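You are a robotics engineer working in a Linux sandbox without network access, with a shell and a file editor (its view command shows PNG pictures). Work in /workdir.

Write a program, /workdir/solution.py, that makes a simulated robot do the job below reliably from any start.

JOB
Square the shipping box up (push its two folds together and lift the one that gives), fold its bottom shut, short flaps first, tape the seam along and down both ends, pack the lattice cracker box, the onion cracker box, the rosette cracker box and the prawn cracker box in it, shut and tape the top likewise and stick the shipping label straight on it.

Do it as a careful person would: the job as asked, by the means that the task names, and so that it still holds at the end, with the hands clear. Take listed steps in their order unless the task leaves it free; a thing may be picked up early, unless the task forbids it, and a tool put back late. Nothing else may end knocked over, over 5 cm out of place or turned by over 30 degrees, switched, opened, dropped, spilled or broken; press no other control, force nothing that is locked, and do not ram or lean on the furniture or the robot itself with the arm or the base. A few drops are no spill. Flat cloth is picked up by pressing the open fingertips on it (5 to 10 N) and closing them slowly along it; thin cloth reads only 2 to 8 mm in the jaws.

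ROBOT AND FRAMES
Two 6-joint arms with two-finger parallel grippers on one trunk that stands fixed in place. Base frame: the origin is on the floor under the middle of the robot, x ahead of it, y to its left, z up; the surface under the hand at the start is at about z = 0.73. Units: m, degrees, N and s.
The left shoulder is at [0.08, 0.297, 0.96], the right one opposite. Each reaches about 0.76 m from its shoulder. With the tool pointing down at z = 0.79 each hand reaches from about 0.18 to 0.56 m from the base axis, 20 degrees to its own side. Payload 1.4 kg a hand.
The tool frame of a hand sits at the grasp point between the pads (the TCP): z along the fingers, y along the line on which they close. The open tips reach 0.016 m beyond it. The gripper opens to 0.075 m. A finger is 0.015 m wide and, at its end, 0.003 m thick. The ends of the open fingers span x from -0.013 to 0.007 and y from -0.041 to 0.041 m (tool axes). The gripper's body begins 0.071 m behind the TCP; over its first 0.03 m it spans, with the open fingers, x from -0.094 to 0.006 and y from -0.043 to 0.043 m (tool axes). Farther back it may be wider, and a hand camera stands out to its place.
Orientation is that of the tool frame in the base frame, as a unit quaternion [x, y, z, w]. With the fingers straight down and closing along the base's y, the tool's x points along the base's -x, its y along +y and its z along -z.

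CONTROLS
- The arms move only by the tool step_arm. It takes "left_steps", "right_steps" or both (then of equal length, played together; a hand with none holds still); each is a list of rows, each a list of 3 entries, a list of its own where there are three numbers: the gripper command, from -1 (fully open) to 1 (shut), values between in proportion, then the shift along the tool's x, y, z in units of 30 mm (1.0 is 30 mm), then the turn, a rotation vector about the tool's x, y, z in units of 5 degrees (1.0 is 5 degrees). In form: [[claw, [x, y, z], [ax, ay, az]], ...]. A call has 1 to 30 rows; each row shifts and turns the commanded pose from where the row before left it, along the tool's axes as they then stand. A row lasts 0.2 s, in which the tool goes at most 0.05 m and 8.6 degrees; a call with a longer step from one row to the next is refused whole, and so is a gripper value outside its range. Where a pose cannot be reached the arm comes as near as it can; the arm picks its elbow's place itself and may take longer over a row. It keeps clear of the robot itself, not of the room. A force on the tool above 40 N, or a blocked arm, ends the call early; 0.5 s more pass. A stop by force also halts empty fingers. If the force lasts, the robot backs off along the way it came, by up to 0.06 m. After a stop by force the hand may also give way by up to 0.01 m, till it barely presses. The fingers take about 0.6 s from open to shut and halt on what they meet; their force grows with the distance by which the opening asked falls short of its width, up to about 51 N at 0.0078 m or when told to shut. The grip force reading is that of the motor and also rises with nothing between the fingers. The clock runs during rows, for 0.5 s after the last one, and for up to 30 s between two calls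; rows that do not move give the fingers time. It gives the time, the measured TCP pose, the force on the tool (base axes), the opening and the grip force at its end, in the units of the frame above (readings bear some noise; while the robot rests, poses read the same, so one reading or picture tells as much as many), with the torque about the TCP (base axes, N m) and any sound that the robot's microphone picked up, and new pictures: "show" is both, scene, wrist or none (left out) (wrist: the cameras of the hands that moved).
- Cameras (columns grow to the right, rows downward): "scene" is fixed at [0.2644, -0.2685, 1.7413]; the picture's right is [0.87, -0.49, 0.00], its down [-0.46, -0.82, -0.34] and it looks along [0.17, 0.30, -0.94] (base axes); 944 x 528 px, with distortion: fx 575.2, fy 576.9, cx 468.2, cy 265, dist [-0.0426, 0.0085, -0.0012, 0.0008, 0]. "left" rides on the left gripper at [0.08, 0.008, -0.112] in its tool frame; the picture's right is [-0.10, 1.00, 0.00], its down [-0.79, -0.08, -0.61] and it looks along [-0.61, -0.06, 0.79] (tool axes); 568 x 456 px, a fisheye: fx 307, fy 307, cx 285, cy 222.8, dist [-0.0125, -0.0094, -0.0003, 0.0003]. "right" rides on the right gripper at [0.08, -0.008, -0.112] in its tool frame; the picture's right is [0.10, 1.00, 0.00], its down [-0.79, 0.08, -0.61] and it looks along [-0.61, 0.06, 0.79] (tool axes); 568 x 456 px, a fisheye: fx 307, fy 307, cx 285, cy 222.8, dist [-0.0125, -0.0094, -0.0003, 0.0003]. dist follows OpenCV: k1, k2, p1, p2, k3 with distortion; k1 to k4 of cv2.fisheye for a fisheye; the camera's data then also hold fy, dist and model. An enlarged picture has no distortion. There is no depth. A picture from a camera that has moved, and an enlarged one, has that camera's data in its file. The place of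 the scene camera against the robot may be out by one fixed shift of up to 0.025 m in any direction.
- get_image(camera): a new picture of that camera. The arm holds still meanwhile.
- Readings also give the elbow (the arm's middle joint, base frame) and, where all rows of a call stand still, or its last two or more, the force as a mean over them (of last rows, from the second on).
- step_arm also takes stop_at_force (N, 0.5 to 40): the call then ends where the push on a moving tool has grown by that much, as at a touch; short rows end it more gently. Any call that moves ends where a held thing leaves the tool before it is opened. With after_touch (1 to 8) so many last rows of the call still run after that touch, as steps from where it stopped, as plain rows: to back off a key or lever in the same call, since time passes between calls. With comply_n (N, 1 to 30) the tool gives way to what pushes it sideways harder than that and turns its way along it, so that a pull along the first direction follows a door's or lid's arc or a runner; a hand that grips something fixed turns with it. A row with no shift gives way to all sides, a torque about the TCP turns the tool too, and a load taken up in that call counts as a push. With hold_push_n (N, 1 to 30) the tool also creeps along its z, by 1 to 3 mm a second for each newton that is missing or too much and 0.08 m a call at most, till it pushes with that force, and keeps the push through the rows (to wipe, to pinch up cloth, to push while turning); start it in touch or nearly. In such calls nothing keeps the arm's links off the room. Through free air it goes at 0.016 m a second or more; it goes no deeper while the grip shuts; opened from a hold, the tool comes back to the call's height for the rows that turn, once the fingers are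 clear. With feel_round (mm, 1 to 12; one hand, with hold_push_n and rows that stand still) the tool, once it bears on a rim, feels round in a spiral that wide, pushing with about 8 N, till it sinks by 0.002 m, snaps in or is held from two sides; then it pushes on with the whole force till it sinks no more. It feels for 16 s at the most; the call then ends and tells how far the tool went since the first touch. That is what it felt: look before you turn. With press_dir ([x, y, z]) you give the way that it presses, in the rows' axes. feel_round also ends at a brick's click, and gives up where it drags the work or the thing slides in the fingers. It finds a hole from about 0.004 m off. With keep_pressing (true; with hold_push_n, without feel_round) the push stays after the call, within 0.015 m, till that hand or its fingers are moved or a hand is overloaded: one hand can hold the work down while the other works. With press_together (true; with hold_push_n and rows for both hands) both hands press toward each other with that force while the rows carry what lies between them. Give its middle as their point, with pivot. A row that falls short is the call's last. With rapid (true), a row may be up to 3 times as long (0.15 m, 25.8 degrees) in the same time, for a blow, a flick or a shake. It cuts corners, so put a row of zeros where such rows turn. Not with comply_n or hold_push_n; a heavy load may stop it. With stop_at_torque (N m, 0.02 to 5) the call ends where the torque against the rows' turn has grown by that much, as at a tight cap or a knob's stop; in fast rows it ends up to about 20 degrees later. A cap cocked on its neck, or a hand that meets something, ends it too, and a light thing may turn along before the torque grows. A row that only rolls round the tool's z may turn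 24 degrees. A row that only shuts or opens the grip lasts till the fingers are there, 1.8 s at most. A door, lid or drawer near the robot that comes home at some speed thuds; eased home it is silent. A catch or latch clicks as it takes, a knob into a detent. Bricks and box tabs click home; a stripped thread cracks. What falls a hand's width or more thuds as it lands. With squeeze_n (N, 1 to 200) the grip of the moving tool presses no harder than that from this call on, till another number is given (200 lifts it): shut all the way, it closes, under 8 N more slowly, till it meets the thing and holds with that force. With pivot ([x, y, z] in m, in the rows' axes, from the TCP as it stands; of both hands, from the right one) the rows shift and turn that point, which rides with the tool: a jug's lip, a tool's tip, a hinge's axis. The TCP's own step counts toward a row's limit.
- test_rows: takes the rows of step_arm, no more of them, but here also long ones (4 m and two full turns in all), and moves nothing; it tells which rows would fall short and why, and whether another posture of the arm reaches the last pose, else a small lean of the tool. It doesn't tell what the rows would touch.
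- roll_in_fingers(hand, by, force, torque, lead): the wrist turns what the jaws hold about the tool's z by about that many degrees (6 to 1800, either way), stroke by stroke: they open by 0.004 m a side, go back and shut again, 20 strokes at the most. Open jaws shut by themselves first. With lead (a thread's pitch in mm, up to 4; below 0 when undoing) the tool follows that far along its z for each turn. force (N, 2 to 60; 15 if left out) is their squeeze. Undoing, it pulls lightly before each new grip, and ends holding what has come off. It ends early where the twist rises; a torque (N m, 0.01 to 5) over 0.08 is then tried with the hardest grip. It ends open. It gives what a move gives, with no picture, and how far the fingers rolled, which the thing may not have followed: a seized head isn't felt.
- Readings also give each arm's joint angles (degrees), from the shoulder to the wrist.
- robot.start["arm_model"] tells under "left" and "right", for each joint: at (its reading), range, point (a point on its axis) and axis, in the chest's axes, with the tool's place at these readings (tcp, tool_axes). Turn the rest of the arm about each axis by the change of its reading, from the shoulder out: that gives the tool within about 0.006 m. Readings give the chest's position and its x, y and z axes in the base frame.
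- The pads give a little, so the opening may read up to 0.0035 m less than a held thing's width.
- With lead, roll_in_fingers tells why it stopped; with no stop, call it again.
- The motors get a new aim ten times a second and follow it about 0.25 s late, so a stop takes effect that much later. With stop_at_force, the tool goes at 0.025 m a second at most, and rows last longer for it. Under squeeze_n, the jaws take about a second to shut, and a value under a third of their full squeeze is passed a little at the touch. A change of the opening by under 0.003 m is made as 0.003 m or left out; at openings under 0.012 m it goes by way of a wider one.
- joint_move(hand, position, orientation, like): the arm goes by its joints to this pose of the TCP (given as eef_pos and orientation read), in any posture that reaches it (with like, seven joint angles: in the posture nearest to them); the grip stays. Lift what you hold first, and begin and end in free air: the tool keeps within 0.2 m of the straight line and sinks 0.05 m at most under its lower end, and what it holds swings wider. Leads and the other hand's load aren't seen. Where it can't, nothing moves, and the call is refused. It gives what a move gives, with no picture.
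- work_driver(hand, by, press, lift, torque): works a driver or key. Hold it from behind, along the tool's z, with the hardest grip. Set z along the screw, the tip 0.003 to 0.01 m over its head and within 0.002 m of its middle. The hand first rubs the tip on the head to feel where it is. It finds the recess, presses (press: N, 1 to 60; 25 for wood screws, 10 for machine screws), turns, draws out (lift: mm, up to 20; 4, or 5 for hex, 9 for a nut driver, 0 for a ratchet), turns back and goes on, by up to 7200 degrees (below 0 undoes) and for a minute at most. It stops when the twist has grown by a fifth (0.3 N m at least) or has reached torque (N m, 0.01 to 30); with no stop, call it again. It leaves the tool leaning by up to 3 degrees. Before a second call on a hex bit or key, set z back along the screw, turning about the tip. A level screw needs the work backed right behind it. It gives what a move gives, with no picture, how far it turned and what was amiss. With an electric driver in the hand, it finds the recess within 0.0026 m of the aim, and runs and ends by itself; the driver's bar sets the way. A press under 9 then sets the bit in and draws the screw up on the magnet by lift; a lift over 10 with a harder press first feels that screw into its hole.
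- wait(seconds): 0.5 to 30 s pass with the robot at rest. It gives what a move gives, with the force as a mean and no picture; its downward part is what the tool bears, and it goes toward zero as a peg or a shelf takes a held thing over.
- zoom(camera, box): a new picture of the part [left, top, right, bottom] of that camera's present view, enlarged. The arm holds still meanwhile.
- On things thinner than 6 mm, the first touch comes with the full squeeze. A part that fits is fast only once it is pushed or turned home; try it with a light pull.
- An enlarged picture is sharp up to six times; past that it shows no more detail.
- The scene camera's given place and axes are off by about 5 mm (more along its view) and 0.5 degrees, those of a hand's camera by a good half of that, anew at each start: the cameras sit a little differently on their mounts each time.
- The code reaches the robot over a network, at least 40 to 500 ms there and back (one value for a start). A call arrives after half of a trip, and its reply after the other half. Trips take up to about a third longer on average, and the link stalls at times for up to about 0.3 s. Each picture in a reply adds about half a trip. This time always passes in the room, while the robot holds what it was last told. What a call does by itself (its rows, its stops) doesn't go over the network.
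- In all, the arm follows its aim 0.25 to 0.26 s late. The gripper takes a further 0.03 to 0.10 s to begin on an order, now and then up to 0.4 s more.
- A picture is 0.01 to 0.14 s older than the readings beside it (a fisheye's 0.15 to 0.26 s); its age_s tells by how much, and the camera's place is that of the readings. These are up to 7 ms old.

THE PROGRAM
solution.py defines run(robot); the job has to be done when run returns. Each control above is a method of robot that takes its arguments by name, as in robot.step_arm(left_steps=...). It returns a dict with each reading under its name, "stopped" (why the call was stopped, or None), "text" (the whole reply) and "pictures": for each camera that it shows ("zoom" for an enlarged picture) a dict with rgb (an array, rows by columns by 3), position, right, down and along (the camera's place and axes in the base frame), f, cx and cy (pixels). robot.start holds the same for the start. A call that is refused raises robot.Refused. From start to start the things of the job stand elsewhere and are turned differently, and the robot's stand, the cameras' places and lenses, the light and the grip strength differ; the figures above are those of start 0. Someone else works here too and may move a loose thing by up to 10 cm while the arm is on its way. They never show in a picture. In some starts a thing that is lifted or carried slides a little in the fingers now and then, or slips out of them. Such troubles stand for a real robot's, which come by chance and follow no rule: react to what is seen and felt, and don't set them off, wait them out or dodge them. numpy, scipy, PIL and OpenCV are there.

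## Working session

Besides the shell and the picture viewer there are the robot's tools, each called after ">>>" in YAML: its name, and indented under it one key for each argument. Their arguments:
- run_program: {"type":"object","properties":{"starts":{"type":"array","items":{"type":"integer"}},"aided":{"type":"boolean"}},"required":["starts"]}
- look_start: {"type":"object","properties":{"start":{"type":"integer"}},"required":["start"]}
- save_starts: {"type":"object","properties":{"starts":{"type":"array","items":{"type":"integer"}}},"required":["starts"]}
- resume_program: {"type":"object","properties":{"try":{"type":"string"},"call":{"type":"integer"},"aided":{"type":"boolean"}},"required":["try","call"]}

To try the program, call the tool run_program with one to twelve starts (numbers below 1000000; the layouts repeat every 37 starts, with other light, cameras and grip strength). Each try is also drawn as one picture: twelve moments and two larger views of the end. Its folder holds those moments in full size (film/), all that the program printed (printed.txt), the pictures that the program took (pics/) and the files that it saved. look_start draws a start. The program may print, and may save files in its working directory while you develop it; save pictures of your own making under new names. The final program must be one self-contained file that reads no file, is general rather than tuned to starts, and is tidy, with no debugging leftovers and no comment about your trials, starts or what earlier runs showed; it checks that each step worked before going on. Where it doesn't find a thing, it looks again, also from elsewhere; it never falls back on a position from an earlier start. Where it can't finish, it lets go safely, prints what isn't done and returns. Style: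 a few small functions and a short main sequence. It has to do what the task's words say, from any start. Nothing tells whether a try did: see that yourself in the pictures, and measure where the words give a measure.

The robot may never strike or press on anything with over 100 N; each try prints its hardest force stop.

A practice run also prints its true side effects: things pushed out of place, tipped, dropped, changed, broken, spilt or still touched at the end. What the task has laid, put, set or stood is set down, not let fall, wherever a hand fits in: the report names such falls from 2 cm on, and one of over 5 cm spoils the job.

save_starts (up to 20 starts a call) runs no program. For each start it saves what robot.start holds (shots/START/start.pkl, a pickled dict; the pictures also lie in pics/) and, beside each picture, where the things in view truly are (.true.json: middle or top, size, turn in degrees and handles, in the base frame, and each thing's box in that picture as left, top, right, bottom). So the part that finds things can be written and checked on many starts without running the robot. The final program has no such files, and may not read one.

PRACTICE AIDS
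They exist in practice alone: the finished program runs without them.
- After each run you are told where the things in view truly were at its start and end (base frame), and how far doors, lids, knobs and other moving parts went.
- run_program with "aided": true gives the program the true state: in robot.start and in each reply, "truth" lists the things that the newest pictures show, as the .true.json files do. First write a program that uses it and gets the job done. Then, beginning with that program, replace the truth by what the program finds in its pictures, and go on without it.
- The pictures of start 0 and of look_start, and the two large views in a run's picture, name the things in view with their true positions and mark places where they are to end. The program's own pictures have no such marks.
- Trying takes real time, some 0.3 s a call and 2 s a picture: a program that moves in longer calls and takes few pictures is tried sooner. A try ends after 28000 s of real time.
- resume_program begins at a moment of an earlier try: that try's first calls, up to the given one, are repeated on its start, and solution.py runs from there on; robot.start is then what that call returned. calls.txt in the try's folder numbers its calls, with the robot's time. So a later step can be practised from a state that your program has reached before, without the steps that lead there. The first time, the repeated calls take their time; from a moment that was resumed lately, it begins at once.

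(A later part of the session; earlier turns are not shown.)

>>> run_program:
  starts: [125,126,127,128,129,130,131,132,133,134,135,136]
  aided: true

```text
start 125: the program ran to its end; ended at 1494 s after 799 calls; force stops 0; side effects: none; picture: runs/135_start125/film.png
truly, at the start (base frame, m): shipping box middle [0.48, -0.026, 0.732], turned -87.0 degrees; lattice cracker box middle [0.447, 0.266, 0.749], turned -25.0 degrees; shipping box inside top [0.435, -0.028, 0.813], turned -87.0 degrees; onion cracker box middle [0.454, 0.383, 0.749], turned 80.0 degrees; rosette cracker box middle [0.506, 0.157, 0.749], turned 129.0 degrees; prawn cracker box middle [0.551, 0.394, 0.749], turned 77.0 degrees; shipping label middle [0.66, 0.126, 0.805], turned -100.0 degrees; shipping box left bottom flap middle [0.391, 0.0, 0.738], turned to 0.0 degrees (shut 90.0, open 0.0); shipping box front bottom flap middle [0.388, -0.03, 0.732], turned to 0.0 degrees (shut 90.0, open 0.0); shipping box back bottom flap middle [0.396, -0.19, 0.741], turned to 0.0 degrees (shut 90.0, open 0.0); shipping box left wall middle [0.478, 0.004, 0.738], turned to 2.0 degrees (shut 90.0, open 0.0); shipping box back wall middle [0.487, -0.186, 0.741], turned to 178.0 degrees (shut 90.0, open 0.0); shipping box left top flap middle [0.566, 0.008, 0.738], turned to 0.0 degrees (shut 90.0, open 0.0); shipping box front top flap middle [0.571, -0.022, 0.732], turned to 0.0 degrees (shut 90.0, open 0.0); shipping box back top flap middle [0.578, -0.182, 0.741], turned to 0.0 degrees (shut 90.0, open 0.0); label feeder middle [0.685, 0.122, 0.767], turned -100.0 degrees
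truly, at the end (base frame, m): shipping box middle [0.511, -0.041, 0.782], turned -39.0 degrees; shipping label middle [0.476, -0.081, 0.835], turned -130.0 degrees; shipping box left top flap middle [0.401, -0.059, 0.829], turned to 90.8 degrees (shut 90.0, open 0.0); shipping box left wall middle [0.371, -0.032, 0.782], turned to 91.7 degrees (shut 90.0, open 0.0)
truly, parts that move: shipping box left bottom flap turns from 90 (shut) to 0 (open) degrees: 0 at the start, 0 to 165.3 on the way, 89.7 at the end; shipping box front bottom flap turns from 90 (shut) to 0 (open) degrees: 0 at the start, -4.5 to 90.3 on the way, 90 at the end; shipping box back bottom flap turns from 90 (shut) to 0 (open) degrees: 0 at the start, -5 to 90.3 on the way, 90 at the end; shipping box left wall turns from 90 (shut) to 0 (open) degrees: 2 at the start, 2 to 109.1 on the way, 91.7 at the end; shipping box back wall turns from 90 (shut) to 0 (open) degrees: 178 at the start, 70.9 to 178 on the way, 88.3 at the end; shipping box left top flap turns from 90 (shut) to 0 (open) degrees: 0 at the start, -1.2 to 167.7 on the way, 90.8 at the end; shipping box front top flap turns from 90 (shut) to 0 (open) degrees: 0 at the start, -2.6 to 90.3 on the way, 90.3 at the end; shipping box back top flap turns from 90 (shut) to 0 (open) degrees: 0 at the start, -4.9 to 90.3 on the way, 89.9 at the end

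start 126: the program ran to its end; ended at 1272 s after 753 calls; force stops 0; side effects: none; picture: runs/135_start126/film.png
truly, at the start (base frame, m): shipping box middle [0.473, -0.002, 0.732], turned -88.0 degrees; lattice cracker box middle [0.382, 0.182, 0.749], turned 95.0 degrees; shipping box inside top [0.429, -0.003, 0.813], turned -88.0 degrees; onion cracker box middle [0.488, 0.34, 0.749], turned -68.0 degrees; rosette cracker box middle [0.491, 0.228, 0.749], turned -176.0 degrees; prawn cracker box middle [0.614, 0.409, 0.749], turned 23.0 degrees; shipping label middle [0.641, 0.232, 0.805], turned -110.0 degrees; shipping box left bottom flap middle [0.385, 0.025, 0.738], turned to 0.0 degrees (shut 90.0, open 0.0); shipping box front bottom flap middle [0.382, -0.005, 0.732], turned to 0.0 degrees (shut 90.0, open 0.0); shipping box back bottom flap middle [0.388, -0.165, 0.741], turned to 0.0 degrees (shut 90.0, open 0.0); shipping box left wall middle [0.472, 0.028, 0.738], turned to 2.0 degrees (shut 90.0, open 0.0); shipping box back wall middle [0.48, -0.161, 0.741], turned to 178.0 degrees (shut 90.0, open 0.0); label feeder middle [0.665, 0.223, 0.767], turned -110.0 degrees; shipping box left top flap middle [0.56, 0.032, 0.738], turned to 0.0 degrees (shut 90.0, open 0.0); shipping box front top flap middle [0.565, 0.002, 0.732], turned to 0.0 degrees (shut 90.0, open 0.0); shipping box back top flap middle [0.571, -0.158, 0.741], turned to 0.0 degrees (shut 90.0, open 0.0)
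truly, at the end (base frame, m): shipping box middle [0.527, -0.052, 0.782], turned -45.0 degrees; shipping label middle [0.486, -0.087, 0.836], turned -135.0 degrees; shipping box left top flap middle [0.416, -0.059, 0.829], turned to 89.9 degrees (shut 90.0, open 0.0); shipping box left wall middle [0.388, -0.029, 0.782], turned to 91.7 degrees (shut 90.0, open 0.0)
truly, parts that move: shipping box left bottom flap turns from 90 (shut) to 0 (open) degrees: 0 at the start, 0 to 168.9 on the way, 89.7 at the end; shipping box front bottom flap turns from 90 (shut) to 0 (open) degrees: 0 at the start, -7.6 to 90.3 on the way, 90 at the end; shipping box back bottom flap turns from 90 (shut) to 0 (open) degrees: 0 at the start, -5.2 to 90.3 on the way, 90 at the end; shipping box left wall turns from 90 (shut) to 0 (open) degrees: 2 at the start, 2 to 111.2 on the way, 91.7 at the end; shipping box back wall turns from 90 (shut) to 0 (open) degrees: 178 at the start, 68.8 to 178 on the way, 88.3 at the end; shipping box left top flap turns from 90 (shut) to 0 (open) degrees: 0 at the start, -1.2 to 168.8 on the way, 89.9 at the end; shipping box front top flap turns from 90 (shut) to 0 (open) degrees: 0 at the start, -5.1 to 90.3 on the way, 90.2 at the end; shipping box back top flap turns from 90 (shut) to 0 (open) degrees: 0 at the start, -7.2 to 90.3 on the way, 89.9 at the end

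start 127: the simulator could not run this start; take another

start 128: the program ran to its end; ended at 1524 s after 819 calls; force stops 0; side effects: none; picture: runs/135_start128/film.png
truly, at the start (base frame, m): lattice cracker box middle [0.52, 0.091, 0.749], turned 66.0 degrees; shipping box inside top [0.455, -0.088, 0.813], turned -90.0 degrees; onion cracker box middle [0.393, 0.177, 0.749], turned 10.0 degrees; rosette cracker box middle [0.595, 0.285, 0.749], turned 52.0 degrees; prawn cracker box middle [0.369, 0.07, 0.749], turned -81.0 degrees; shipping label middle [0.625, 0.162, 0.805], turned -90.0 degrees; shipping box left bottom flap middle [0.413, -0.058, 0.738], turned to 0.0 degrees (shut 90.0, open 0.0); shipping box front bottom flap middle [0.409, -0.088, 0.732], turned to 0.0 degrees (shut 90.0, open 0.0); shipping box left wall middle [0.5, -0.058, 0.738], turned to 2.0 degrees (shut 90.0, open 0.0); shipping box back bottom flap middle [0.409, -0.248, 0.741], turned to 0.0 degrees (shut 90.0, open 0.0); shipping box back wall middle [0.5, -0.248, 0.741], turned to 178.0 degrees (shut 90.0, open 0.0); shipping box left top flap middle [0.587, -0.058, 0.738], turned to 0.0 degrees (shut 90.0, open 0.0); shipping box front top flap middle [0.591, -0.088, 0.732], turned to 0.0 degrees (shut 90.0, open 0.0); label feeder middle [0.651, 0.162, 0.767], turned -90.0 degrees
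truly, at the end (base frame, m): shipping box middle [0.502, -0.054, 0.782], turned -38.0 degrees; shipping label middle [0.468, -0.094, 0.835], turned -128.0 degrees
truly, parts that move: shipping box left bottom flap turns from 90 (shut) to 0 (open) degrees: 0 at the start, 0 to 164.6 on the way, 89.7 at the end; shipping box front bottom flap turns from 90 (shut) to 0 (open) degrees: 0 at the start, -7.4 to 90.3 on the way, 90 at the end; shipping box left wall turns from 90 (shut) to 0 (open) degrees: 2 at the start, 2 to 109.9 on the way, 91.7 at the end; shipping box back bottom flap turns from 90 (shut) to 0 (open) degrees: 0 at the start, -5.3 to 90.3 on the way, 90 at the end; shipping box back wall turns from 90 (shut) to 0 (open) degrees: 178 at the start, 70.1 to 178 on the way, 88.3 at the end; shipping box left top flap turns from 90 (shut) to 0 (open) degrees: 0 at the start, -1.1 to 167 on the way, 90 at the end; shipping box front top flap turns from 90 (shut) to 0 (open) degrees: 0 at the start, -4 to 90.3 on the way, 90.3 at the end; shipping box back top flap turns from 90 (shut) to 0 (open) degrees: 0 at the start, -4 to 90.3 on the way, 89.9 at the end

start 129: the program ran to its end; ended at 1545 s after 883 calls; force stops 1, the hardest at 40 N; side effects: none; picture: runs/135_start129/film.png
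truly, at the start (base frame, m): shipping box middle [0.372, -0.134, 0.732], turned -105.0 degrees; lattice cracker box middle [0.649, 0.049, 0.749], turned 28.0 degrees; shipping box inside top [0.329, -0.123, 0.813], turned -105.0 degrees; onion cracker box middle [0.606, 0.154, 0.749], turned 176.0 degrees; rosette cracker box middle [0.545, -0.001, 0.749], turned -39.0 degrees; prawn cracker box middle [0.719, 0.219, 0.749], turned 163.0 degrees; shipping label middle [0.709, -0.069, 0.805], turned -98.0 degrees; shipping box left wall middle [0.38, -0.105, 0.738], turned to 2.0 degrees (shut 90.0, open 0.0); shipping box left bottom flap middle [0.295, -0.083, 0.738], turned to 0.0 degrees (shut 90.0, open 0.0); shipping box front bottom flap middle [0.284, -0.111, 0.732], turned to 0.0 degrees (shut 90.0, open 0.0); shipping box left top flap middle [0.464, -0.127, 0.738], turned to 0.0 degrees (shut 90.0, open 0.0); shipping box front top flap middle [0.461, -0.158, 0.732], turned to 0.0 degrees (shut 90.0, open 0.0); shipping box back wall middle [0.331, -0.289, 0.741], turned to 178.0 degrees (shut 90.0, open 0.0); shipping box back bottom flap middle [0.243, -0.265, 0.741], turned to 0.0 degrees (shut 90.0, open 0.0); shipping box back top flap middle [0.42, -0.312, 0.741], turned to 0.0 degrees (shut 90.0, open 0.0); red tape gun middle [0.194, -0.438, 0.759], turned -34.0 degrees
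truly, at the end (base frame, m): shipping box middle [0.501, -0.046, 0.782], turned -28.0 degrees; shipping label middle [0.475, -0.089, 0.835], turned -118.0 degrees; red tape gun middle [0.195, -0.494, 0.759], turned 12.0 degrees
truly, parts that move: shipping box left wall turns from 90 (shut) to 0 (open) degrees: 2 at the start, 2 to 110.4 on the way, 91.7 at the end; shipping box left bottom flap turns from 90 (shut) to 0 (open) degrees: 0 at the start, -0.4 to 167.4 on the way, 89.7 at the end; shipping box front bottom flap turns from 90 (shut) to 0 (open) degrees: 0 at the start, -6.9 to 90.3 on the way, 90 at the end; shipping box left top flap turns from 90 (shut) to 0 (open) degrees: 0 at the start, -1 to 167.6 on the way, 89.9 at the end; shipping box front top flap turns from 90 (shut) to 0 (open) degrees: 0 at the start, -5.3 to 90.2 on the way, 90.2 at the end; shipping box back wall turns from 90 (shut) to 0 (open) degrees: 178 at the start, 69.6 to 178 on the way, 88.3 at the end; shipping box back bottom flap turns from 90 (shut) to 0 (open) degrees: 0 at the start, -5.3 to 90.3 on the way, 90 at the end; shipping box back top flap turns from 90 (shut) to 0 (open) degrees: 0 at the start, -2.3 to 90.3 on the way, 89.8 at the end

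start 130: the program ran to its end; ended at 1645 s after 877 calls; force stops 0; side effects: none; picture: runs/135_start130/film.png
truly, at the start (base frame, m): shipping box middle [0.388, -0.123, 0.732], turned -81.0 degrees; lattice cracker box middle [0.28, 0.081, 0.749], turned 32.0 degrees; shipping box inside top [0.344, -0.13, 0.813], turned -81.0 degrees; onion cracker box middle [0.288, 0.245, 0.749], turned 170.0 degrees; rosette cracker box middle [0.402, 0.075, 0.749], turned 161.0 degrees; prawn cracker box middle [0.385, 0.21, 0.749], turned -86.0 degrees; shipping label middle [0.494, 0.203, 0.805], turned -71.0 degrees; shipping box left bottom flap middle [0.297, -0.107, 0.738], turned to 0.0 degrees (shut 90.0, open 0.0); shipping box left wall middle [0.384, -0.093, 0.738], turned to 2.0 degrees (shut 90.0, open 0.0); shipping box front bottom flap middle [0.298, -0.137, 0.732], turned to 0.0 degrees (shut 90.0, open 0.0); shipping box left top flap middle [0.47, -0.08, 0.738], turned to 0.0 degrees (shut 90.0, open 0.0); label feeder middle [0.519, 0.212, 0.767], turned -71.0 degrees; shipping box front top flap middle [0.478, -0.109, 0.732], turned to 0.0 degrees (shut 90.0, open 0.0); shipping box back bottom flap middle [0.322, -0.295, 0.741], turned to 0.0 degrees (shut 90.0, open 0.0); shipping box back wall middle [0.412, -0.281, 0.741], turned to 178.0 degrees (shut 90.0, open 0.0); shipping box back top flap middle [0.503, -0.267, 0.741], turned to 0.0 degrees (shut 90.0, open 0.0)
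truly, at the end (base frame, m): shipping box middle [0.501, -0.075, 0.782], turned -50.0 degrees; shipping label middle [0.457, -0.103, 0.835], turned -140.0 degrees; label feeder middle [0.519, 0.212, 0.767], turned -71.0 degrees; red tape gun middle [0.413, -0.46, 0.759], turned -4.0 degrees
truly, parts that move: shipping box left bottom flap turns from 90 (shut) to 0 (open) degrees: 0 at the start, 0 to 166.5 on the way, 89.7 at the end; shipping box left wall turns from 90 (shut) to 0 (open) degrees: 2 at the start, 2 to 109 on the way, 91.6 at the end; shipping box front bottom flap turns from 90 (shut) to 0 (open) degrees: 0 at the start, -2.9 to 90.3 on the way, 90 at the end; shipping box left top flap turns from 90 (shut) to 0 (open) degrees: 0 at the start, -1.2 to 168.8 on the way, 90.5 at the end; shipping box front top flap turns from 90 (shut) to 0 (open) degrees: 0 at the start, -6.6 to 90.3 on the way, 90.1 at the end; shipping box back bottom flap turns from 90 (shut) to 0 (open) degrees: 0 at the start, -5.3 to 90.3 on the way, 90 at the end; shipping box back wall turns from 90 (shut) to 0 (open) degrees: 178 at the start, 71 to 178 on the way, 88.4 at the end; shipping box back top flap turns from 90 (shut) to 0 (open) degrees: 0 at the start, -3.4 to 90.3 on the way, 90.1 at the end

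start 131: the program ran to its end; ended at 1408 s after 811 calls; force stops 0; side effects: none; picture: runs/135_start131/film.png
truly, at the start (base frame, m): shipping box middle [0.45, -0.088, 0.732], turned -90.0 degrees; lattice cracker box middle [0.336, 0.149, 0.749], turned 98.0 degrees; shipping box inside top [0.405, -0.088, 0.813], turned -90.0 degrees; onion cracker box middle [0.337, 0.321, 0.749], turned -89.0 degrees; rosette cracker box middle [0.441, 0.157, 0.749], turned -12.0 degrees; prawn cracker box middle [0.487, 0.296, 0.749], turned -108.0 degrees; shipping label middle [0.575, 0.162, 0.805], turned -90.0 degrees; shipping box left bottom flap middle [0.363, -0.058, 0.738], turned to 0.0 degrees (shut 90.0, open 0.0); shipping box front bottom flap middle [0.359, -0.088, 0.732], turned to 0.0 degrees (shut 90.0, open 0.0); shipping box left wall middle [0.45, -0.058, 0.738], turned to 2.0 degrees (shut 90.0, open 0.0); shipping box back bottom flap middle [0.359, -0.248, 0.741], turned to 0.0 degrees (shut 90.0, open 0.0); shipping box back wall middle [0.45, -0.248, 0.741], turned to 178.0 degrees (shut 90.0, open 0.0); shipping box left top flap middle [0.537, -0.058, 0.738], turned to 0.0 degrees (shut 90.0, open 0.0); shipping box front top flap middle [0.541, -0.088, 0.732], turned to 0.0 degrees (shut 90.0, open 0.0); shipping box back top flap middle [0.541, -0.248, 0.741], turned to 0.0 degrees (shut 90.0, open 0.0); label feeder middle [0.601, 0.162, 0.767], turned -90.0 degrees
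truly, at the end (base frame, m): shipping box middle [0.497, -0.072, 0.782], turned -39.0 degrees; shipping label middle [0.462, -0.113, 0.836], turned -130.0 degrees
truly, parts that move: shipping box left bottom flap turns from 90 (shut) to 0 (open) degrees: 0 at the start, 0 to 163.9 on the way, 89.7 at the end; shipping box front bottom flap turns from 90 (shut) to 0 (open) degrees: 0 at the start, -3.5 to 90.3 on the way, 90 at the end; shipping box left wall turns from 90 (shut) to 0 (open) degrees: 2 at the start, 2 to 108.9 on the way, 90.6 at the end; shipping box back bottom flap turns from 90 (shut) to 0 (open) degrees: 0 at the start, -5.8 to 90.3 on the way, 90 at the end; shipping box back wall turns from 90 (shut) to 0 (open) degrees: 178 at the start, 71.1 to 178 on the way, 89.4 at the end; shipping box left top flap turns from 90 (shut) to 0 (open) degrees: 0 at the start, -1.1 to 165.1 on the way, 90 at the end; shipping box front top flap turns from 90 (shut) to 0 (open) degrees: 0 at the start, -3.1 to 90.3 on the way, 90.3 at the end; shipping box back top flap turns from 90 (shut) to 0 (open) degrees: 0 at the start, -4.1 to 90.3 on the way, 90 at the end

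start 132: the program ran to its end; ended at 1677 s after 884 calls; force stops 1, the hardest at 42 N; side effects: none; picture: runs/135_start132/film.png
truly, at the start (base frame, m): shipping box middle [0.404, -0.25, 0.732], turned -133.0 degrees; lattice cracker box middle [0.465, 0.017, 0.749], turned -119.0 degrees; shipping box inside top [0.371, -0.22, 0.813], turned -133.0 degrees; onion cracker box middle [0.59, 0.174, 0.749], turned 155.0 degrees; rosette cracker box middle [0.506, -0.1, 0.749], turned -50.0 degrees; prawn cracker box middle [0.6, -0.002, 0.749], turned -158.0 degrees; shipping label middle [0.681, -0.095, 0.805], turned -144.0 degrees; shipping box left bottom flap middle [0.36, -0.168, 0.738], turned to 0.0 degrees (shut 90.0, open 0.0); shipping box front bottom flap middle [0.337, -0.188, 0.732], turned to 0.0 degrees (shut 90.0, open 0.0); shipping box back bottom flap middle [0.229, -0.306, 0.741], turned to 0.0 degrees (shut 90.0, open 0.0); shipping box left wall middle [0.425, -0.228, 0.738], turned to 2.0 degrees (shut 90.0, open 0.0); shipping box back wall middle [0.296, -0.367, 0.741], turned to 178.0 degrees (shut 90.0, open 0.0); shipping box left top flap middle [0.489, -0.287, 0.738], turned to 0.0 degrees (shut 90.0, open 0.0); shipping box front top flap middle [0.471, -0.312, 0.732], turned to 0.0 degrees (shut 90.0, open 0.0); shipping box back top flap middle [0.363, -0.429, 0.741], turned to 0.0 degrees (shut 90.0, open 0.0)
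truly, at the end (base frame, m): shipping box middle [0.39, -0.132, 0.782], turned 151.0 degrees; shipping label middle [0.447, -0.036, 0.835], turned -118.0 degrees; red tape gun middle [0.076, -0.528, 0.759], turned -22.0 degrees; shipping box right top flap middle [0.369, -0.028, 0.828], turned to 92.2 degrees (shut 90.0, open 0.0); shipping box right wall middle [0.334, -0.008, 0.782], turned to 91.6 degrees (shut 90.0, open 0.0); shipping box back top flap middle [0.454, -0.027, 0.833], turned to 90.3 degrees (shut 90.0, open 0.0); leaflet middle [0.505, -0.571, 0.863], turned -125.0 degrees
truly, parts that move: shipping box left bottom flap turns from 90 (shut) to 0 (open) degrees: 0 at the start, 0 to 166.2 on the way, 89.7 at the end; shipping box front bottom flap turns from 90 (shut) to 0 (open) degrees: 0 at the start, -3.6 to 90.3 on the way, 90 at the end; shipping box back bottom flap turns from 90 (shut) to 0 (open) degrees: 0 at the start, -5.1 to 90.3 on the way, 90 at the end; shipping box left wall turns from 90 (shut) to 0 (open) degrees: 2 at the start, 2 to 109.2 on the way, 91.6 at the end; shipping box back wall turns from 90 (shut) to 0 (open) degrees: 178 at the start, 70.8 to 178 on the way, 88.4 at the end; shipping box left top flap turns from 90 (shut) to 0 (open) degrees: 0 at the start, -2.4 to 96.4 on the way, 90 at the end; shipping box front top flap turns from 90 (shut) to 0 (open) degrees: 0 at the start, -4.1 to 90.3 on the way, 90.1 at the end; shipping box back top flap turns from 90 (shut) to 0 (open) degrees: 0 at the start, -3.3 to 90.3 on the way, 90.3 at the end

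start 133: the simulator could not run this start; take another

start 134: the program ran to its end; ended at 1502 s after 827 calls; force stops 1, the hardest at 40 N; side effects: none; picture: runs/135_start134/film.png
truly, at the start (base frame, m): lattice cracker box middle [0.407, 0.047, 0.749], turned -123.0 degrees; shipping box inside top [0.33, -0.172, 0.813], turned -135.0 degrees; onion cracker box middle [0.547, 0.154, 0.749], turned -124.0 degrees; rosette cracker box middle [0.486, -0.069, 0.749], turned -123.0 degrees; prawn cracker box middle [0.629, 0.055, 0.749], turned 145.0 degrees; shipping label middle [0.627, -0.115, 0.805], turned -135.0 degrees; shipping box left bottom flap middle [0.321, -0.121, 0.738], turned to 0.0 degrees (shut 90.0, open 0.0); shipping box front bottom flap middle [0.297, -0.139, 0.732], turned to 0.0 degrees (shut 90.0, open 0.0); shipping box left wall middle [0.383, -0.182, 0.738], turned to 2.0 degrees (shut 90.0, open 0.0); shipping box back bottom flap middle [0.184, -0.252, 0.741], turned to 0.0 degrees (shut 90.0, open 0.0); shipping box back wall middle [0.249, -0.317, 0.741], turned to 178.0 degrees (shut 90.0, open 0.0); shipping box left top flap middle [0.445, -0.244, 0.738], turned to 0.0 degrees (shut 90.0, open 0.0); shipping box front top flap middle [0.427, -0.268, 0.732], turned to 0.0 degrees (shut 90.0, open 0.0); shipping box back top flap middle [0.313, -0.381, 0.741], turned to 0.0 degrees (shut 90.0, open 0.0); label feeder middle [0.646, -0.134, 0.767], turned -135.0 degrees
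truly, at the end (base frame, m): shipping box middle [0.373, -0.198, 0.782], turned 137.0 degrees; shipping label middle [0.449, -0.12, 0.835], turned -132.0 degrees; red tape gun middle [0.087, -0.527, 0.759], turned -19.0 degrees
truly, parts that move: shipping box left bottom flap turns from 90 (shut) to 0 (open) degrees: 0 at the start, 0 to 166.6 on the way, 89.7 at the end; shipping box front bottom flap turns from 90 (shut) to 0 (open) degrees: 0 at the start, -3.7 to 90.3 on the way, 90 at the end; shipping box left wall turns from 90 (shut) to 0 (open) degrees: 2 at the start, 2 to 109.9 on the way, 91.7 at the end; shipping box back bottom flap turns from 90 (shut) to 0 (open) degrees: 0 at the start, -6.8 to 90.3 on the way, 90 at the end; shipping box back wall turns from 90 (shut) to 0 (open) degrees: 178 at the start, 70.1 to 178 on the way, 88.3 at the end; shipping box left top flap turns from 90 (shut) to 0 (open) degrees: 0 at the start, -4.6 to 94.2 on the way, 90 at the end; shipping box front top flap turns from 90 (shut) to 0 (open) degrees: 0 at the start, -6.4 to 90.3 on the way, 90.1 at the end; shipping box back top flap turns from 90 (shut) to 0 (open) degrees: 0 at the start, -2.7 to 90.3 on the way, 90.3 at the end

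start 135: the program ran to its end; ended at 1373 s after 829 calls; force stops 0; side effects: none; picture: runs/135_start135/film.png
truly, at the start (base frame, m): shipping box middle [0.43, -0.069, 0.732], turned -87.0 degrees; lattice cracker box middle [0.296, 0.176, 0.749], turned 96.0 degrees; shipping box inside top [0.386, -0.072, 0.813], turned -87.0 degrees; onion cracker box middle [0.336, 0.31, 0.749], turned -164.0 degrees; rosette cracker box middle [0.468, 0.149, 0.749], turned -148.0 degrees; prawn cracker box middle [0.454, 0.305, 0.749], turned 139.0 degrees; shipping label middle [0.568, 0.172, 0.805], turned -90.0 degrees; shipping box left bottom flap middle [0.341, -0.044, 0.738], turned to 0.0 degrees (shut 90.0, open 0.0); shipping box front bottom flap middle [0.339, -0.075, 0.732], turned to 0.0 degrees (shut 90.0, open 0.0); shipping box left wall middle [0.429, -0.039, 0.738], turned to 2.0 degrees (shut 90.0, open 0.0); shipping box back bottom flap middle [0.349, -0.234, 0.741], turned to 0.0 degrees (shut 90.0, open 0.0); shipping box back wall middle [0.44, -0.229, 0.741], turned to 178.0 degrees (shut 90.0, open 0.0); shipping box left top flap middle [0.516, -0.034, 0.738], turned to 0.0 degrees (shut 90.0, open 0.0); shipping box front top flap middle [0.522, -0.064, 0.732], turned to 0.0 degrees (shut 90.0, open 0.0); label feeder middle [0.594, 0.172, 0.767], turned -90.0 degrees; shipping box back top flap middle [0.531, -0.223, 0.741], turned to 0.0 degrees (shut 90.0, open 0.0)
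truly, at the end (base frame, m): shipping box middle [0.389, -0.189, 0.782], turned 134.0 degrees; shipping label middle [0.47, -0.115, 0.835], turned -136.0 degrees
truly, parts that move: shipping box left bottom flap turns from 90 (shut) to 0 (open) degrees: 0 at the start, 0 to 168.8 on the way, 89.7 at the end; shipping box front bottom flap turns from 90 (shut) to 0 (open) degrees: 0 at the start, -2.5 to 90.3 on the way, 90 at the end; shipping box left wall turns from 90 (shut) to 0 (open) degrees: 2 at the start, 2 to 110.6 on the way, 91.7 at the end; shipping box back bottom flap turns from 90 (shut) to 0 (open) degrees: 0 at the start, -5.6 to 90.3 on the way, 90 at the end; shipping box back wall turns from 90 (shut) to 0 (open) degrees: 178 at the start, 69.4 to 178 on the way, 88.3 at the end; shipping box left top flap turns from 90 (shut) to 0 (open) degrees: 0 at the start, -5 to 95.3 on the way, 90 at the end; shipping box front top flap turns from 90 (shut) to 0 (open) degrees: 0 at the start, -3.6 to 90.3 on the way, 90.1 at the end; shipping box back top flap turns from 90 (shut) to 0 (open) degrees: 0 at the start, -2.2 to 90.3 on the way, 90.3 at the end

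start 136: the program ran to its end; ended at 1382 s after 795 calls; force stops 0; side effects: none; picture: runs/135_start136/film.png
truly, at the start (base frame, m): shipping box middle [0.487, -0.078, 0.732], turned -96.0 degrees; lattice cracker box middle [0.438, 0.199, 0.749], turned -59.0 degrees; shipping box inside top [0.443, -0.074, 0.813], turned -96.0 degrees; onion cracker box middle [0.428, 0.38, 0.749], turned -116.0 degrees; rosette cracker box middle [0.608, 0.143, 0.749], turned 148.0 degrees; prawn cracker box middle [0.547, 0.274, 0.749], turned -74.0 degrees; shipping label middle [0.665, 0.283, 0.805], turned -54.0 degrees; shipping box left bottom flap middle [0.403, -0.04, 0.738], turned to 0.0 degrees (shut 90.0, open 0.0); shipping box front bottom flap middle [0.397, -0.069, 0.732], turned to 0.0 degrees (shut 90.0, open 0.0); shipping box left wall middle [0.49, -0.048, 0.738], turned to 2.0 degrees (shut 90.0, open 0.0); shipping box back bottom flap middle [0.381, -0.228, 0.741], turned to 0.0 degrees (shut 90.0, open 0.0); shipping box back wall middle [0.472, -0.237, 0.741], turned to 178.0 degrees (shut 90.0, open 0.0); shipping box left top flap middle [0.577, -0.057, 0.738], turned to 0.0 degrees (shut 90.0, open 0.0); shipping box front top flap middle [0.578, -0.087, 0.732], turned to 0.0 degrees (shut 90.0, open 0.0); label feeder middle [0.686, 0.299, 0.767], turned -54.0 degrees; shipping box back top flap middle [0.563, -0.246, 0.741], turned to 0.0 degrees (shut 90.0, open 0.0)
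truly, at the end (base frame, m): shipping box middle [0.539, -0.057, 0.782], turned -43.0 degrees; shipping label middle [0.502, -0.094, 0.835], turned -133.0 degrees
truly, parts that move: shipping box left bottom flap turns from 90 (shut) to 0 (open) degrees: 0 at the start, 0 to 165.1 on the way, 89.7 at the end; shipping box front bottom flap turns from 90 (shut) to 0 (open) degrees: 0 at the start, -2.6 to 90.3 on the way, 90 at the end; shipping box left wall turns from 90 (shut) to 0 (open) degrees: 2 at the start, 2 to 111.3 on the way, 91.6 at the end; shipping box back bottom flap turns from 90 (shut) to 0 (open) degrees: 0 at the start, -5 to 90.3 on the way, 90 at the end; shipping box back wall turns from 90 (shut) to 0 (open) degrees: 178 at the start, 68.7 to 178 on the way, 88.4 at the end; shipping box left top flap turns from 90 (shut) to 0 (open) degrees: 0 at the start, -1.1 to 165.7 on the way, 89.9 at the end; shipping box front top flap turns from 90 (shut) to 0 (open) degrees: 0 at the start, -3 to 90.3 on the way, 90.2 at the end; shipping box back top flap turns from 90 (shut) to 0 (open) degrees: 0 at the start, -3.5 to 90.3 on the way, 90.1 at the end
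```

```bash
cd /workdir; for s in 125 126 128 129 130 131 132 134 135 136; do echo "--- $s"; grep -E -o '^== [0-9]+|Trouble: [a-zA-Z ]*|EXC.*|UNDONE|DONE|STOP[^\[]{0,50}|False' runs/135_start$s/log.txt | tr '\n' '|'; echo; tail -2 runs/135_start$s/printed.txt | cut -c1-200; done; ls runs/135_start127 runs/135_start133
```

```text
--- 125
== 0|== 1|== 2|== 3|== 4|== 5|== 6|== 7|== 8|== 9|== 10|== 11|== 12|== 13|== 14|== 99|DONE|
--- 126
== 0|== 1|== 2|== 3|== 4|== 5|== 6|== 7|== 8|== 9|== 10|== 11|== 12|== 13|== 14|== 99|DONE|
--- 128
== 0|== 1|== 2|== 3|== 4|== 5|== 6|== 7|== 8|== 9|== 10|== 11|== 12|== 13|== 14|== 99|DONE|
--- 129
== 0|False|False|False|== 1|== 2|== 3|== 4|== 5|STOP 431 in row 30 (right hand): the held thing left t|== 6|== 7|False|== 8|== 9|== 10|== 11|STOP 828 in row 1 (left hand): the force on the tool p|== 12|== 13|== 14|== 99|DONE|
--- 130
== 0|STOP 80 in row 5 (left hand): the held thing left the |== 1|== 2|== 3|== 4|== 5|STOP 409 in row 30 (right hand): the held thing left t|== 6|== 7|== 8|== 9|== 10|== 11|== 12|== 13|== 14|== 99|DONE|
--- 131
== 0|== 1|== 2|== 3|== 4|== 5|== 6|== 7|== 8|== 9|== 10|== 11|== 12|== 13|== 14|== 99|DONE|
--- 132
== 0|== 1|== 2|== 3|== 4|== 5|== 6|== 7|False|== 8|== 9|== 10|== 11|== 12|== 13|STOP 874 in row 1 (right hand): the force on the tool |== 14|== 99|DONE|
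--- 134
== 0|== 1|== 2|STOP 164 in row 8 (left hand): the force on the tool p|== 3|== 4|== 5|== 6|== 7|False|== 8|== 9|== 10|== 11|== 12|== 13|== 14|== 99|DONE|
--- 135
== 0|== 1|== 2|== 3|== 4|== 5|== 6|== 7|False|False|== 8|== 9|== 10|== 11|== 12|== 13|== 14|== 99|DONE|
--- 136
== 0|== 1|== 2|== 3|== 4|== 5|== 6|Trouble: the box did not turn over turn|== 56|== 106|== 7|== 8|== 9|== 10|== 11|== 12|== 13|== 14|== 99|DONE|
runs/135_start127:
find_55_1.pkl
find_55_2.pkl
find_55_3.pkl
find_55_4.pkl
find_55_5.pkl
find_55_6.pkl
find_55_7.pkl
find_55_8.pkl
find_55_9.pkl
log.txt
pics
printed.txt
solution.py
state_0.pkl

runs/135_start133:
find_55_1.pkl
find_55_2.pkl
find_55_3.pkl
find_55_4.pkl
find_55_5.pkl
find_55_6.pkl
find_55_7.pkl
find_55_8.pkl
log.txt
pics
printed.txt
solution.py
```

View /workdir/runs/135_start132/film.png

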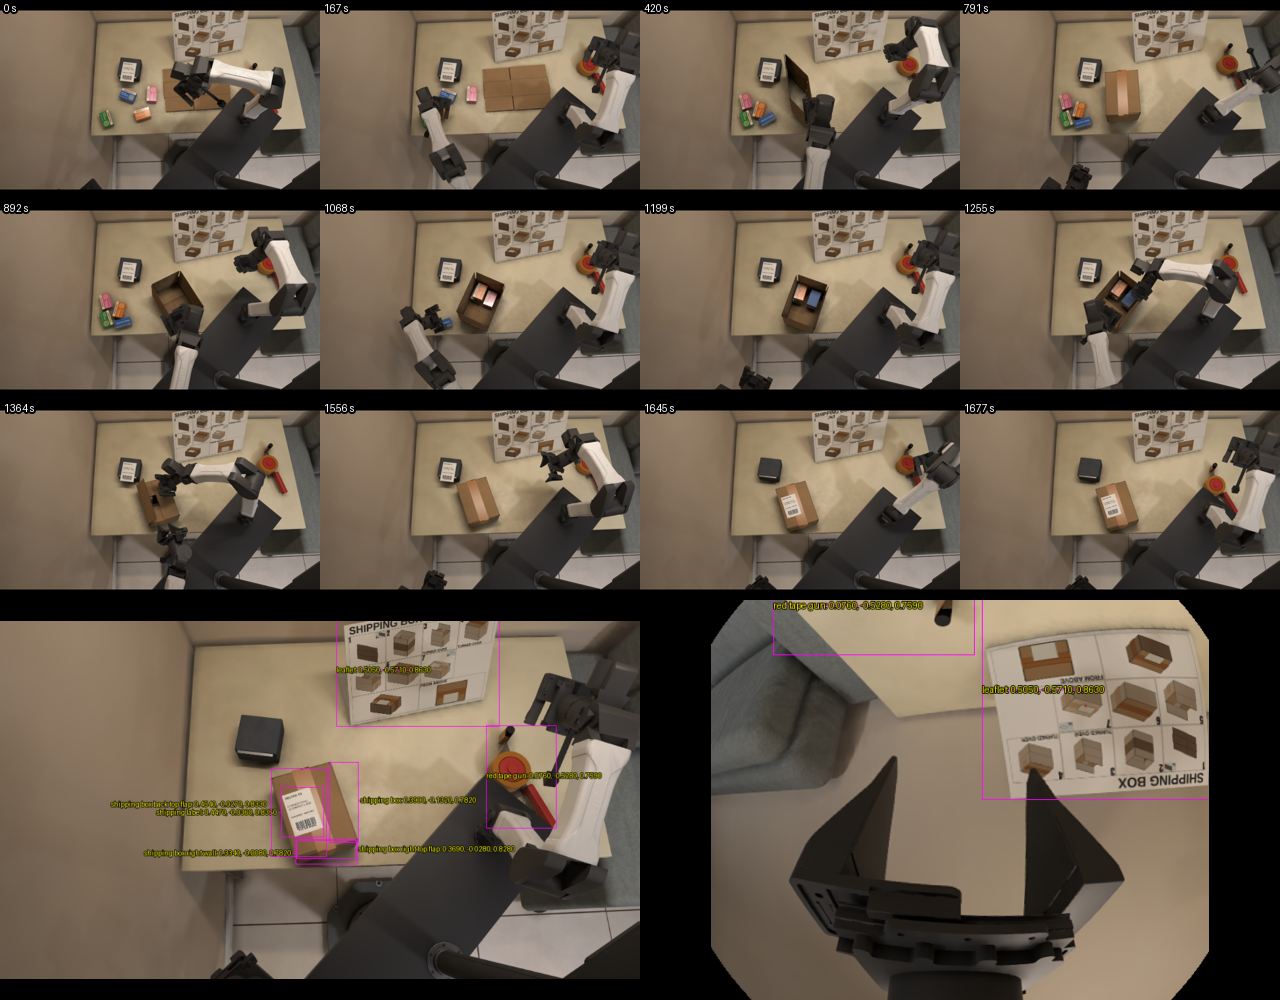

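```bash
cd /workdir && for s in 127 133; do echo "--- $s"; tail -5 runs/135_start$s/log.txt | cut -c1-260; tail -3 runs/135_start$s/printed.txt | cut -c1-200; ls -la --time-style=full-iso runs/135_start$s | tail -4;  done; free -m; df -h /workdir | tail -1; du -sh runs
```

```text
--- 127
 lea False; fla -5,-3/-1; lab 6,-3/-1; gun -8,-5/-2; lat -1,2/-1; oni 2,1/-1; ros -1,-0/-2; pra 7,5/-1; lea ;
 fla -4,-5/-1; tab (0.568,-0.127,-1); lab 5,-6/-2; gun -7,-8/-2; lat 2,1/-1; oni 5,0/-1; ros 3,-2/-2; pra 11,2/-2; lea ;
== 0 make_room #55 t=102
 #55 take r gun 8
drwxr-xr-x   2 agent agent   4096 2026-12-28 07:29:21.556592779 +0000 pics
-rw-r--r--   1 agent agent      0 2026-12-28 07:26:20.295478485 +0000 printed.txt
-rw-r--r--   1 agent agent 131527 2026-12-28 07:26:19.975058642 +0000 solution.py
-rw-r--r--   1 agent agent  12785 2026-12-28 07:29:08.346187801 +0000 state_0.pkl
--- 133
 lea ; fla 5,0/2; lab 10,-6/-0; gun 6,-7/-1; lat 4,-3/-1; oni 0,-3/-0; ros 4,-3/-1; pra 6,-3/-175;
-rw-r--r--   1 agent agent     98 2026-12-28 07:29:22.755486181 +0000 log.txt
drwxr-xr-x   2 agent agent   4096 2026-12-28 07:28:08.363379608 +0000 pics
-rw-r--r--   1 agent agent      0 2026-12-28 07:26:58.571831839 +0000 printed.txt
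-rw-r--r--   1 agent agent 131527 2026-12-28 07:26:58.225916231 +0000 solution.py
               total        used        free      shared  buff/cache   available
Mem:            3984         411        3188          13         643        3573
Swap:              0           0           0
/dev/vda        252G   13G   70G  15% /
11G	runs
```

```bash
cd /workdir && cat src/x_main.py src/z_main.py && cat src/y_dev.py | head -120
```

```text
# ---------------------------------------------------------------- the job

def make_room(box):
    """Moves the things that are in the way of the work, or that the left hand cannot reach."""
    scene, rig = box.scene, box.rig
    stations = [opening_station(box), standing_station(box), turning_station(box), packing_station(box)]
    stations += [short_flap_station(box, arm) for arm in rig.arms] + [taping_station(box, z) for z in (STANDING, UPRIGHT)]
    for _ in range(4):
        if readiness(scene, "gun")[1] < 3:
            clear_away(scene, "gun")
    for station in stations:
        ideal, best = station.best(LOOSE)
        hindering = LOOSE if station.best()[1] < min(7, best - 2) else ()
        for name in sorted(hindering, key=lambda name: -length((scene.at[name] - ideal)[:3, 3])):
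            others = tuple(other for other in hindering if other != name)
            hindering = others if station.best(others)[1] >= min(7, best - 2) else hindering
        for name in hindering:
            clear_away(scene, name, when_packing(box))
    done = []
    while names := [name for name in awkward(when_packing(box)) if name not in done]:
        done.append(handiest(scene, names))
        clear_away(scene, done[-1], when_packing(box))


def tidy_up(box):
    """Puts the gun back, as near to where it lay as there is room."""
    scene, home = box.scene, box.scene.home["gun"]

    def nearness(frames):
        return -100 * length(place(frames, GUN_OUTLINE) - place(home, GUN_OUTLINE)).mean(-1)

    scene.park(box.rig.left)
    frames = level(spot_of(home) + GUN_STEPS, home[2, 3])
    frames = frames[scene.room(frames, GUN_OUTLINE[3:], ("gun",), 0) > 2]
    frames = frames[handle_reach(scene, frames) > 3]
    frames = frames[np.argsort(-nearness(frames))[:20]]
    for _ in range(3):
        if len(frames) and nearness(scene.at["gun"]) < nearness(frames[0]) - 2.5:
            move(scene, "gun", frames, nearness(frames))
    scene.park(box.rig.right)


def recover(box):
    """Frees both hands, and looks at the box and at what has been dropped."""
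    scene, rig = box.scene, box.rig
    for arm in rig.arms:
        if arm.holds:
            rig.go({arm: [arm.pose, raised(arm.pose, 0.05)]}, speed=0.015)
        else:
            box.leave(arm)
    for arm in rig.arms:
        if arm.holds in LOOSE:
            put(scene, arm, arm.holds, scene.aside[arm.holds])
        scene.watch(arm, box.T, None if arm.holds else OPEN)
    box.locate()
    for name in LOOSE:
        if name not in scene.at and name not in box.packed:
            scene.seek(name)


CLOSING = (fold_short_flaps, fold_long_flaps, tape_seam)
STEPS = (make_room, unfold, stand_up, *CLOSING, turn_over, pack, *CLOSING, take_label, stick_label, tidy_up, check_label)


def due(box, number):
    """The number of the step to go on with, by the look of the box, after this one has failed."""
    if STEPS[number] not in (unfold, stand_up, *CLOSING):
        return number - (STEPS[number] is pack)
    if box.lying:
        return STEPS.index(unfold if box.shear < 12 else stand_up)
    first = STEPS.index(fold_short_flaps, 0 if box.empty else STEPS.index(pack))
    return first + int(box.upper[[LEFT, RIGHT]].min() > 78 and box.shear > 75)


def work(box, number=0):
    """Does the steps from this one on, and returns those that are left undone."""
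    setbacks = 0
    while number < len(STEPS) and setbacks < 8:
        if succeeds(STEPS[number], box):
            number += 1
        elif any(succeeds(recover, box) for _ in range(3)):
            number, setbacks = due(box, number), setbacks + 1
        else:
            break
    return STEPS[number:]


def run(robot):
    scene, undone = Scene(Rig(robot)), STEPS
    if any(succeeds(Scene.survey, scene) for _ in range(2)):
        undone = work(Box(scene, scene.at.pop("flat") @ LYING, 2))
    if undone:
        print("Not done:", ", ".join(step.__name__.replace("_", " ") for step in undone))

class Enough(BaseException): pass
SEEN = []
def succeeds(action, subject):
    subject.rig.stops = 0
    if BOX:
        f = sys._getframe(1); f = f if "number" in f.f_locals else f.f_back
        n = f.f_locals["number"]; tag = n + 50 * (action is recover)
        save(subject.scene, tag + 100 * SEEN.count(tag), action.__name__); SEEN.append(tag)
        if n > LAST_STEP or sum(t >= 50 for t in SEEN) > MOST: raise Enough
    try: action(subject)
    except Trouble as e:
        log("\n", now(), "Trouble:", e, *["%s" % f.name for f in traceback.extract_tb(e.__traceback__)[1:4]], end=""); return False
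    return True
def run(robot):
    try:
        if RESUME:
            states = [pickle.load(open(f, "rb")) for r in RESUME[0].split(",") for f in glob.glob("/workdir/runs/%s_start*/state_%d.pkl" % (r, RESUME[1]))]
            scene = restore(robot, min(states, key=lambda d: sum(length(d[h]["reading"][:3, 3] - robot.start[h + "_eef_pos"]) for h in ("left", "right")) + abs(d["t"] - robot.start["time"]) * 1e-4)); number = RESUME[1] % 100
        else:
            scene = Scene(Rig(Spy(robot))); check(any(succeeds(Scene.survey, scene) for _ in range(2)), "no survey"); log("\n", *[n[:3] + " " + off(n, T) + ";" for n, T in scene.at.items()], end="")
            Box(scene, scene.at.pop("flat") @ LYING, 2); number = 0
        BOX[:] = [scene.box]
        if number >= 50: scene.rig.stops = 0; recover(scene.box); number = due(scene.box, number - 50)
        log("\n== 99", "DONE" if not work(scene.box, number) else "UNDONE", now(), end="")
    except Enough: pass
    except Exception as e:
        log("\n", now(), "EXC", repr(e), *["%s:%d" % (f.name, f.lineno) for f in traceback.extract_tb(e.__traceback__)[1:]]); scene.view()
    log()
MOST = 4
import sys, builtins, pickle, time as _time, traceback, io, glob, re
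np.set_printoptions(precision=3, suppress=True, linewidth=220)
_log = open("log.txt", "w")
def log(*a, **k):
    builtins.print(*a, **k, file=_log); _log.flush()
TRUTH = {}
def print(*a): log('\n', now(), *a, end='')
class Spy:
    def __init__(s, robot):
        s.r, s.start, s.Refused, s.t = robot, robot.start, robot.Refused, 0; s.note(robot.start); SPY[:] = [s]
    def note(s, r):
        for t in r.get("truth", []): TRUTH[t["name"]] = dict(t, when=s.r._n)
        s.t = r.get("time", s.t); s.last = r if "left_contact_force" in r else getattr(s, "last", None)
        if r.get("stopped"): log(" STOP", s.r._n - 1, r["stopped"][8:(400 if "TEXT" in TRACE else 70)], end="")
        if r.get("heard") and not MUTE: log(" <%s>" % re.sub("[^a-z]+", " ", str(r["heard"])).strip()[:24], end="")
        for l in r["text"].split("\n"):
            if "out of reach" in l: log(" SHORT", s.r._n - 1, l[:1], l if "TEXT" in TRACE else l[l.find("("):][:90].replace("the ", ""), end="")
        return r
    def __getattr__(s, name):
        return lambda **k: s.note(getattr(s.r, name)(**k))
SPY = []
def now(): return "#%d" % (SPY[0].r._n - 1)
def fresh(name):
    t = TRUTH.get(name); return t if t and t["when"] >= SPY[0].r._n - 3 else None
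def true_spot(name):
    if name == "flat":
        i = TRUTH.get("shipping box inside"); return i and np.r_[(np.array(i["top"]) + 0.08 * toward(i["yaw"]) + 0.045 * toward(i["yaw"] + 90))[:2], i["yaw"]]
    t = TRUTH.get(dict(label="shipping label", gun="red tape gun").get(name, name + " cracker box"))
    if not t: return None
    if name == "gun": return np.r_[(np.array(t["centre"]) + spin(2, t["yaw"]) @ [-0.0934, -0.017, 0])[:2], t["yaw"]]
    return np.r_[t["centre"][:2], t["yaw"] + 90 * (name == "label")]
def off(name, T):
    t = true_spot(name)
    if t is None: return sp(T) if name != "leaflet" else ""
    d = spot_of(T) - t; return "%.0f,%.0f/%.0f" % (d[0] * 1000, d[1] * 1000, wrapped(d[2]))
def ints(v): return ",".join("-" if x is None else "%.0f" % x for x in v)
def sp(T): s = spot_of(T); return "(%.3f,%.3f,%.0f)" % tuple(s)
def true_box(empty=True):
    """true frame in the bottom-up convention (or top-up), shear, upper angles"""
    w = [t["now"] if n != "back" else 180 - t["now"] for n in ("left", "right", "back") for t in [fresh("shipping box %s wall" % n)] if t]
    sh = w[0] if w else 90; F = carton(sh); P, Q, ang = [], [], [None] * 4
    for k, n in enumerate(("left", "right", "front", "back")):
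        t = fresh("shipping box %s wall" % n) or (n == "front" and fresh("shipping box"))
        if t: P.append(F[3 * k, 0]); Q.append(t["centre"])
        for j, end in ((1, "bottom"), (2, "top")):
            t = fresh("shipping box %s %s flap" % (n, end))
            if t:
                P.append(F[3 * k + j, 0] - F[3 * k + j, 2]); Q.append(t["pivot"])
                if (j == 1) == empty: ang[k if empty or k > 1 else 1 - k] = t["now"]
    if len(P) < 3 or np.linalg.svd(P - np.mean(P, 0))[1][1] < 0.01: return None, sh, ang
    P, Q = np.array(P), np.array(Q); R = Rotation.align_vectors(Q - Q.mean(0), P - P.mean(0))[0].as_matrix()
    T = pose(Q.mean(0) - R @ P.mean(0), R)
    return (T, sh, ang) if empty else (T @ pose(R=spin(1, 180)), 180 - sh, ang)
def box_truth(box, ref=None):
    T, sh, ang = true_box(box.empty); out = "T%.0f[%s]" % (sh, ints(ang))
    if T is None: return out
    if ref is None: d = difference(box.T, T); return out + " e%s/%.0f" % (ints(d[3:] * 1000), d[2])
    D = inverse(ref) @ T; return out + " @%s/%s" % (ints(D[:3, 3] * 1000), ints(difference(D, pose())[:3])) + (" P%s th%.0f" % (" ".join(ints(place(inverse(T) @ a.pose, a.tip) * 1000) for a in box.rig.arms), np.degrees(np.arccos(T[2, 2]))) if "PTS" in TRACE else "")
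TRACE = set(); _go = Rig.go
def go(s, goals, within=pose(), *a, **k):
    st = [f for f in traceback.extract_stack() if f.name not in ("go", "settle", "<listcomp>", "roll", "hover")][-1:]; st = [f for f in st if f.name in TRACE]
    if not st: return _go(s, goals, within, *a, **k)
    e = _go(s, goals, within, *a, **dict(k, show="scene")); out = ""
    for arm, way in goals.items():
        T = goal_in(within, way[-1] if isinstance(way, list) else way)[0]; R = within[:3, :3]
        out += " %s%s f%s" % (arm.name[0], ints((place(arm.pose, arm.tip) - place(T, arm.tip)) @ R * 1000), ints(np.array(SPY[0].last[arm.name + "_contact_force"]) @ R))
    if len(s.right.held) > 2: out += gun_truth(s.right, within)
    log("\n ", now(), "L%d" % st[-1].lineno, out, box_truth(BOX[0], within), end=""); return e
def gun_truth(arm, B):
    t = fresh("red tape gun"); G = arm.pose @ inverse(arm.grip); out = " R%s" % ints(place(inverse(B) @ G, ROLLER) * 1000 - 1000 * LID * Z)
    if t and t["when"] == SPY[0].r._n:
        out += " G%s %s" % (ints((np.array(t["centre"]) - place(G, np.array([0.0934, 0.017, 0]))) @ B[:3, :3] * 1000), {k: v for k, v in t.items() if k not in ("name", "centre", "size", "when")} if "RAW" in TRACE else "")
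    return out
Rig.go = go; BOX = []
class _P(pickle.Pickler):
    def persistent_id(s, o):
        if isinstance(o, Spy): return "robot"
        if isinstance(o, type) and globals().get(o.__name__) is o: return o.__name__
def _make(cls): return cls.__new__(cls)
def save(scene, tag, name):
    objs = dict(scene=scene, rig=scene.rig, left=scene.rig.left, right=scene.rig.right, box=scene.box)
    def enc(v):
        for k, o in objs.items():
            if o is not None and v is o: return "@" + k
        return type(v)(map(enc, v)) if isinstance(v, (tuple, list)) else v
    n = SPY[0].r._n - 1
    pickle.dump(dict({k: {a: enc(v) for a, v in vars(o).items() if a != "robot"} for k, o in objs.items() if o}, t=SPY[0].t), open(f"state_{tag}.pkl", "wb"))
    log(f"\n== {tag} {name} #{n} t={SPY[0].t:.0f}", end="")
def restore(robot, data):
    objs = {k: _make(c) for k, c in dict(scene=Scene, rig=Rig, left=Arm, right=Arm, box=Box).items() if k in data}
    def dec(v):
        return objs[v[1:]] if isinstance(v, str) and v[:1] == "@" else type(v)(map(dec, v)) if isinstance(v, (tuple, list)) else v
    for k, o in objs.items(): vars(o).update({a: dec(v) for a, v in data[k].items()})
    objs["scene"].form = {n: THINGS[n] if n == "gun" else f for n, f in objs["scene"].form.items()}
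    for k, d in (("box", dict(taped=RESUME[1] % 50 > 5, packed=list(CRACKERS) * (RESUME[1] % 50 > 7))), ("left", dict(holds=None, adrift=None)), ("right", dict(holds=None, adrift=None))):
        for a, v in d.items(): vars(objs[k]).setdefault(a, v)
    for k in ("left", "right"): objs[k].folded = Arm(k, objs[k].side).folded
    objs["rig"].robot = Spy(robot); return objs["scene"]
_find = Scene.find
def find(s, name, views, spots=None):
    before = dict(s.at); ok = _find(s, name, views, spots); log("", name[:3], ok and off(name, s.at[name]), end=";"); FINDS.append(0)
    pickle.dump(dict(name=name, at=before, after=s.at.get(name), ok=ok, spots=None if spots is None else np.float16(spots), true=true_spot(name), views=dumped(views)), open("find_%s_%d.pkl" % (now()[1:], len(FINDS)), "wb"))
    return ok
FINDS = []
def dumped(views): return [(v.T, v.spread, np.packbits(v.free > 0.5), v.tag) for v in views]
Scene.find = find
_Fit = Fit.__init__
def _init(s, *a, **k): _Fit(s, *a, **k); LAST[:] = [s]
LAST = []; Fit.__init__ = _init
_look = Box.look; _fit = Box.fit; SH = []
def fit(s, views, *a): r = _fit(s, views, *a); SH.append((r, views, LAST[0])); return r
def tcp_shifts(rig, fit):
    out = ""
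    for v, n in zip(fit.views, fit.nudges):
        for a in rig.arms:
            if v.tag[1] == a.name: p = place(inverse(a.mount), 0 * X); out += " %s%s" % (a.name[0], ints((place(nudged(v.T, n), p) - place(v.T, p)) * 1000))
    return out
Box.fit = fit
def look(s, *a, **k):
```

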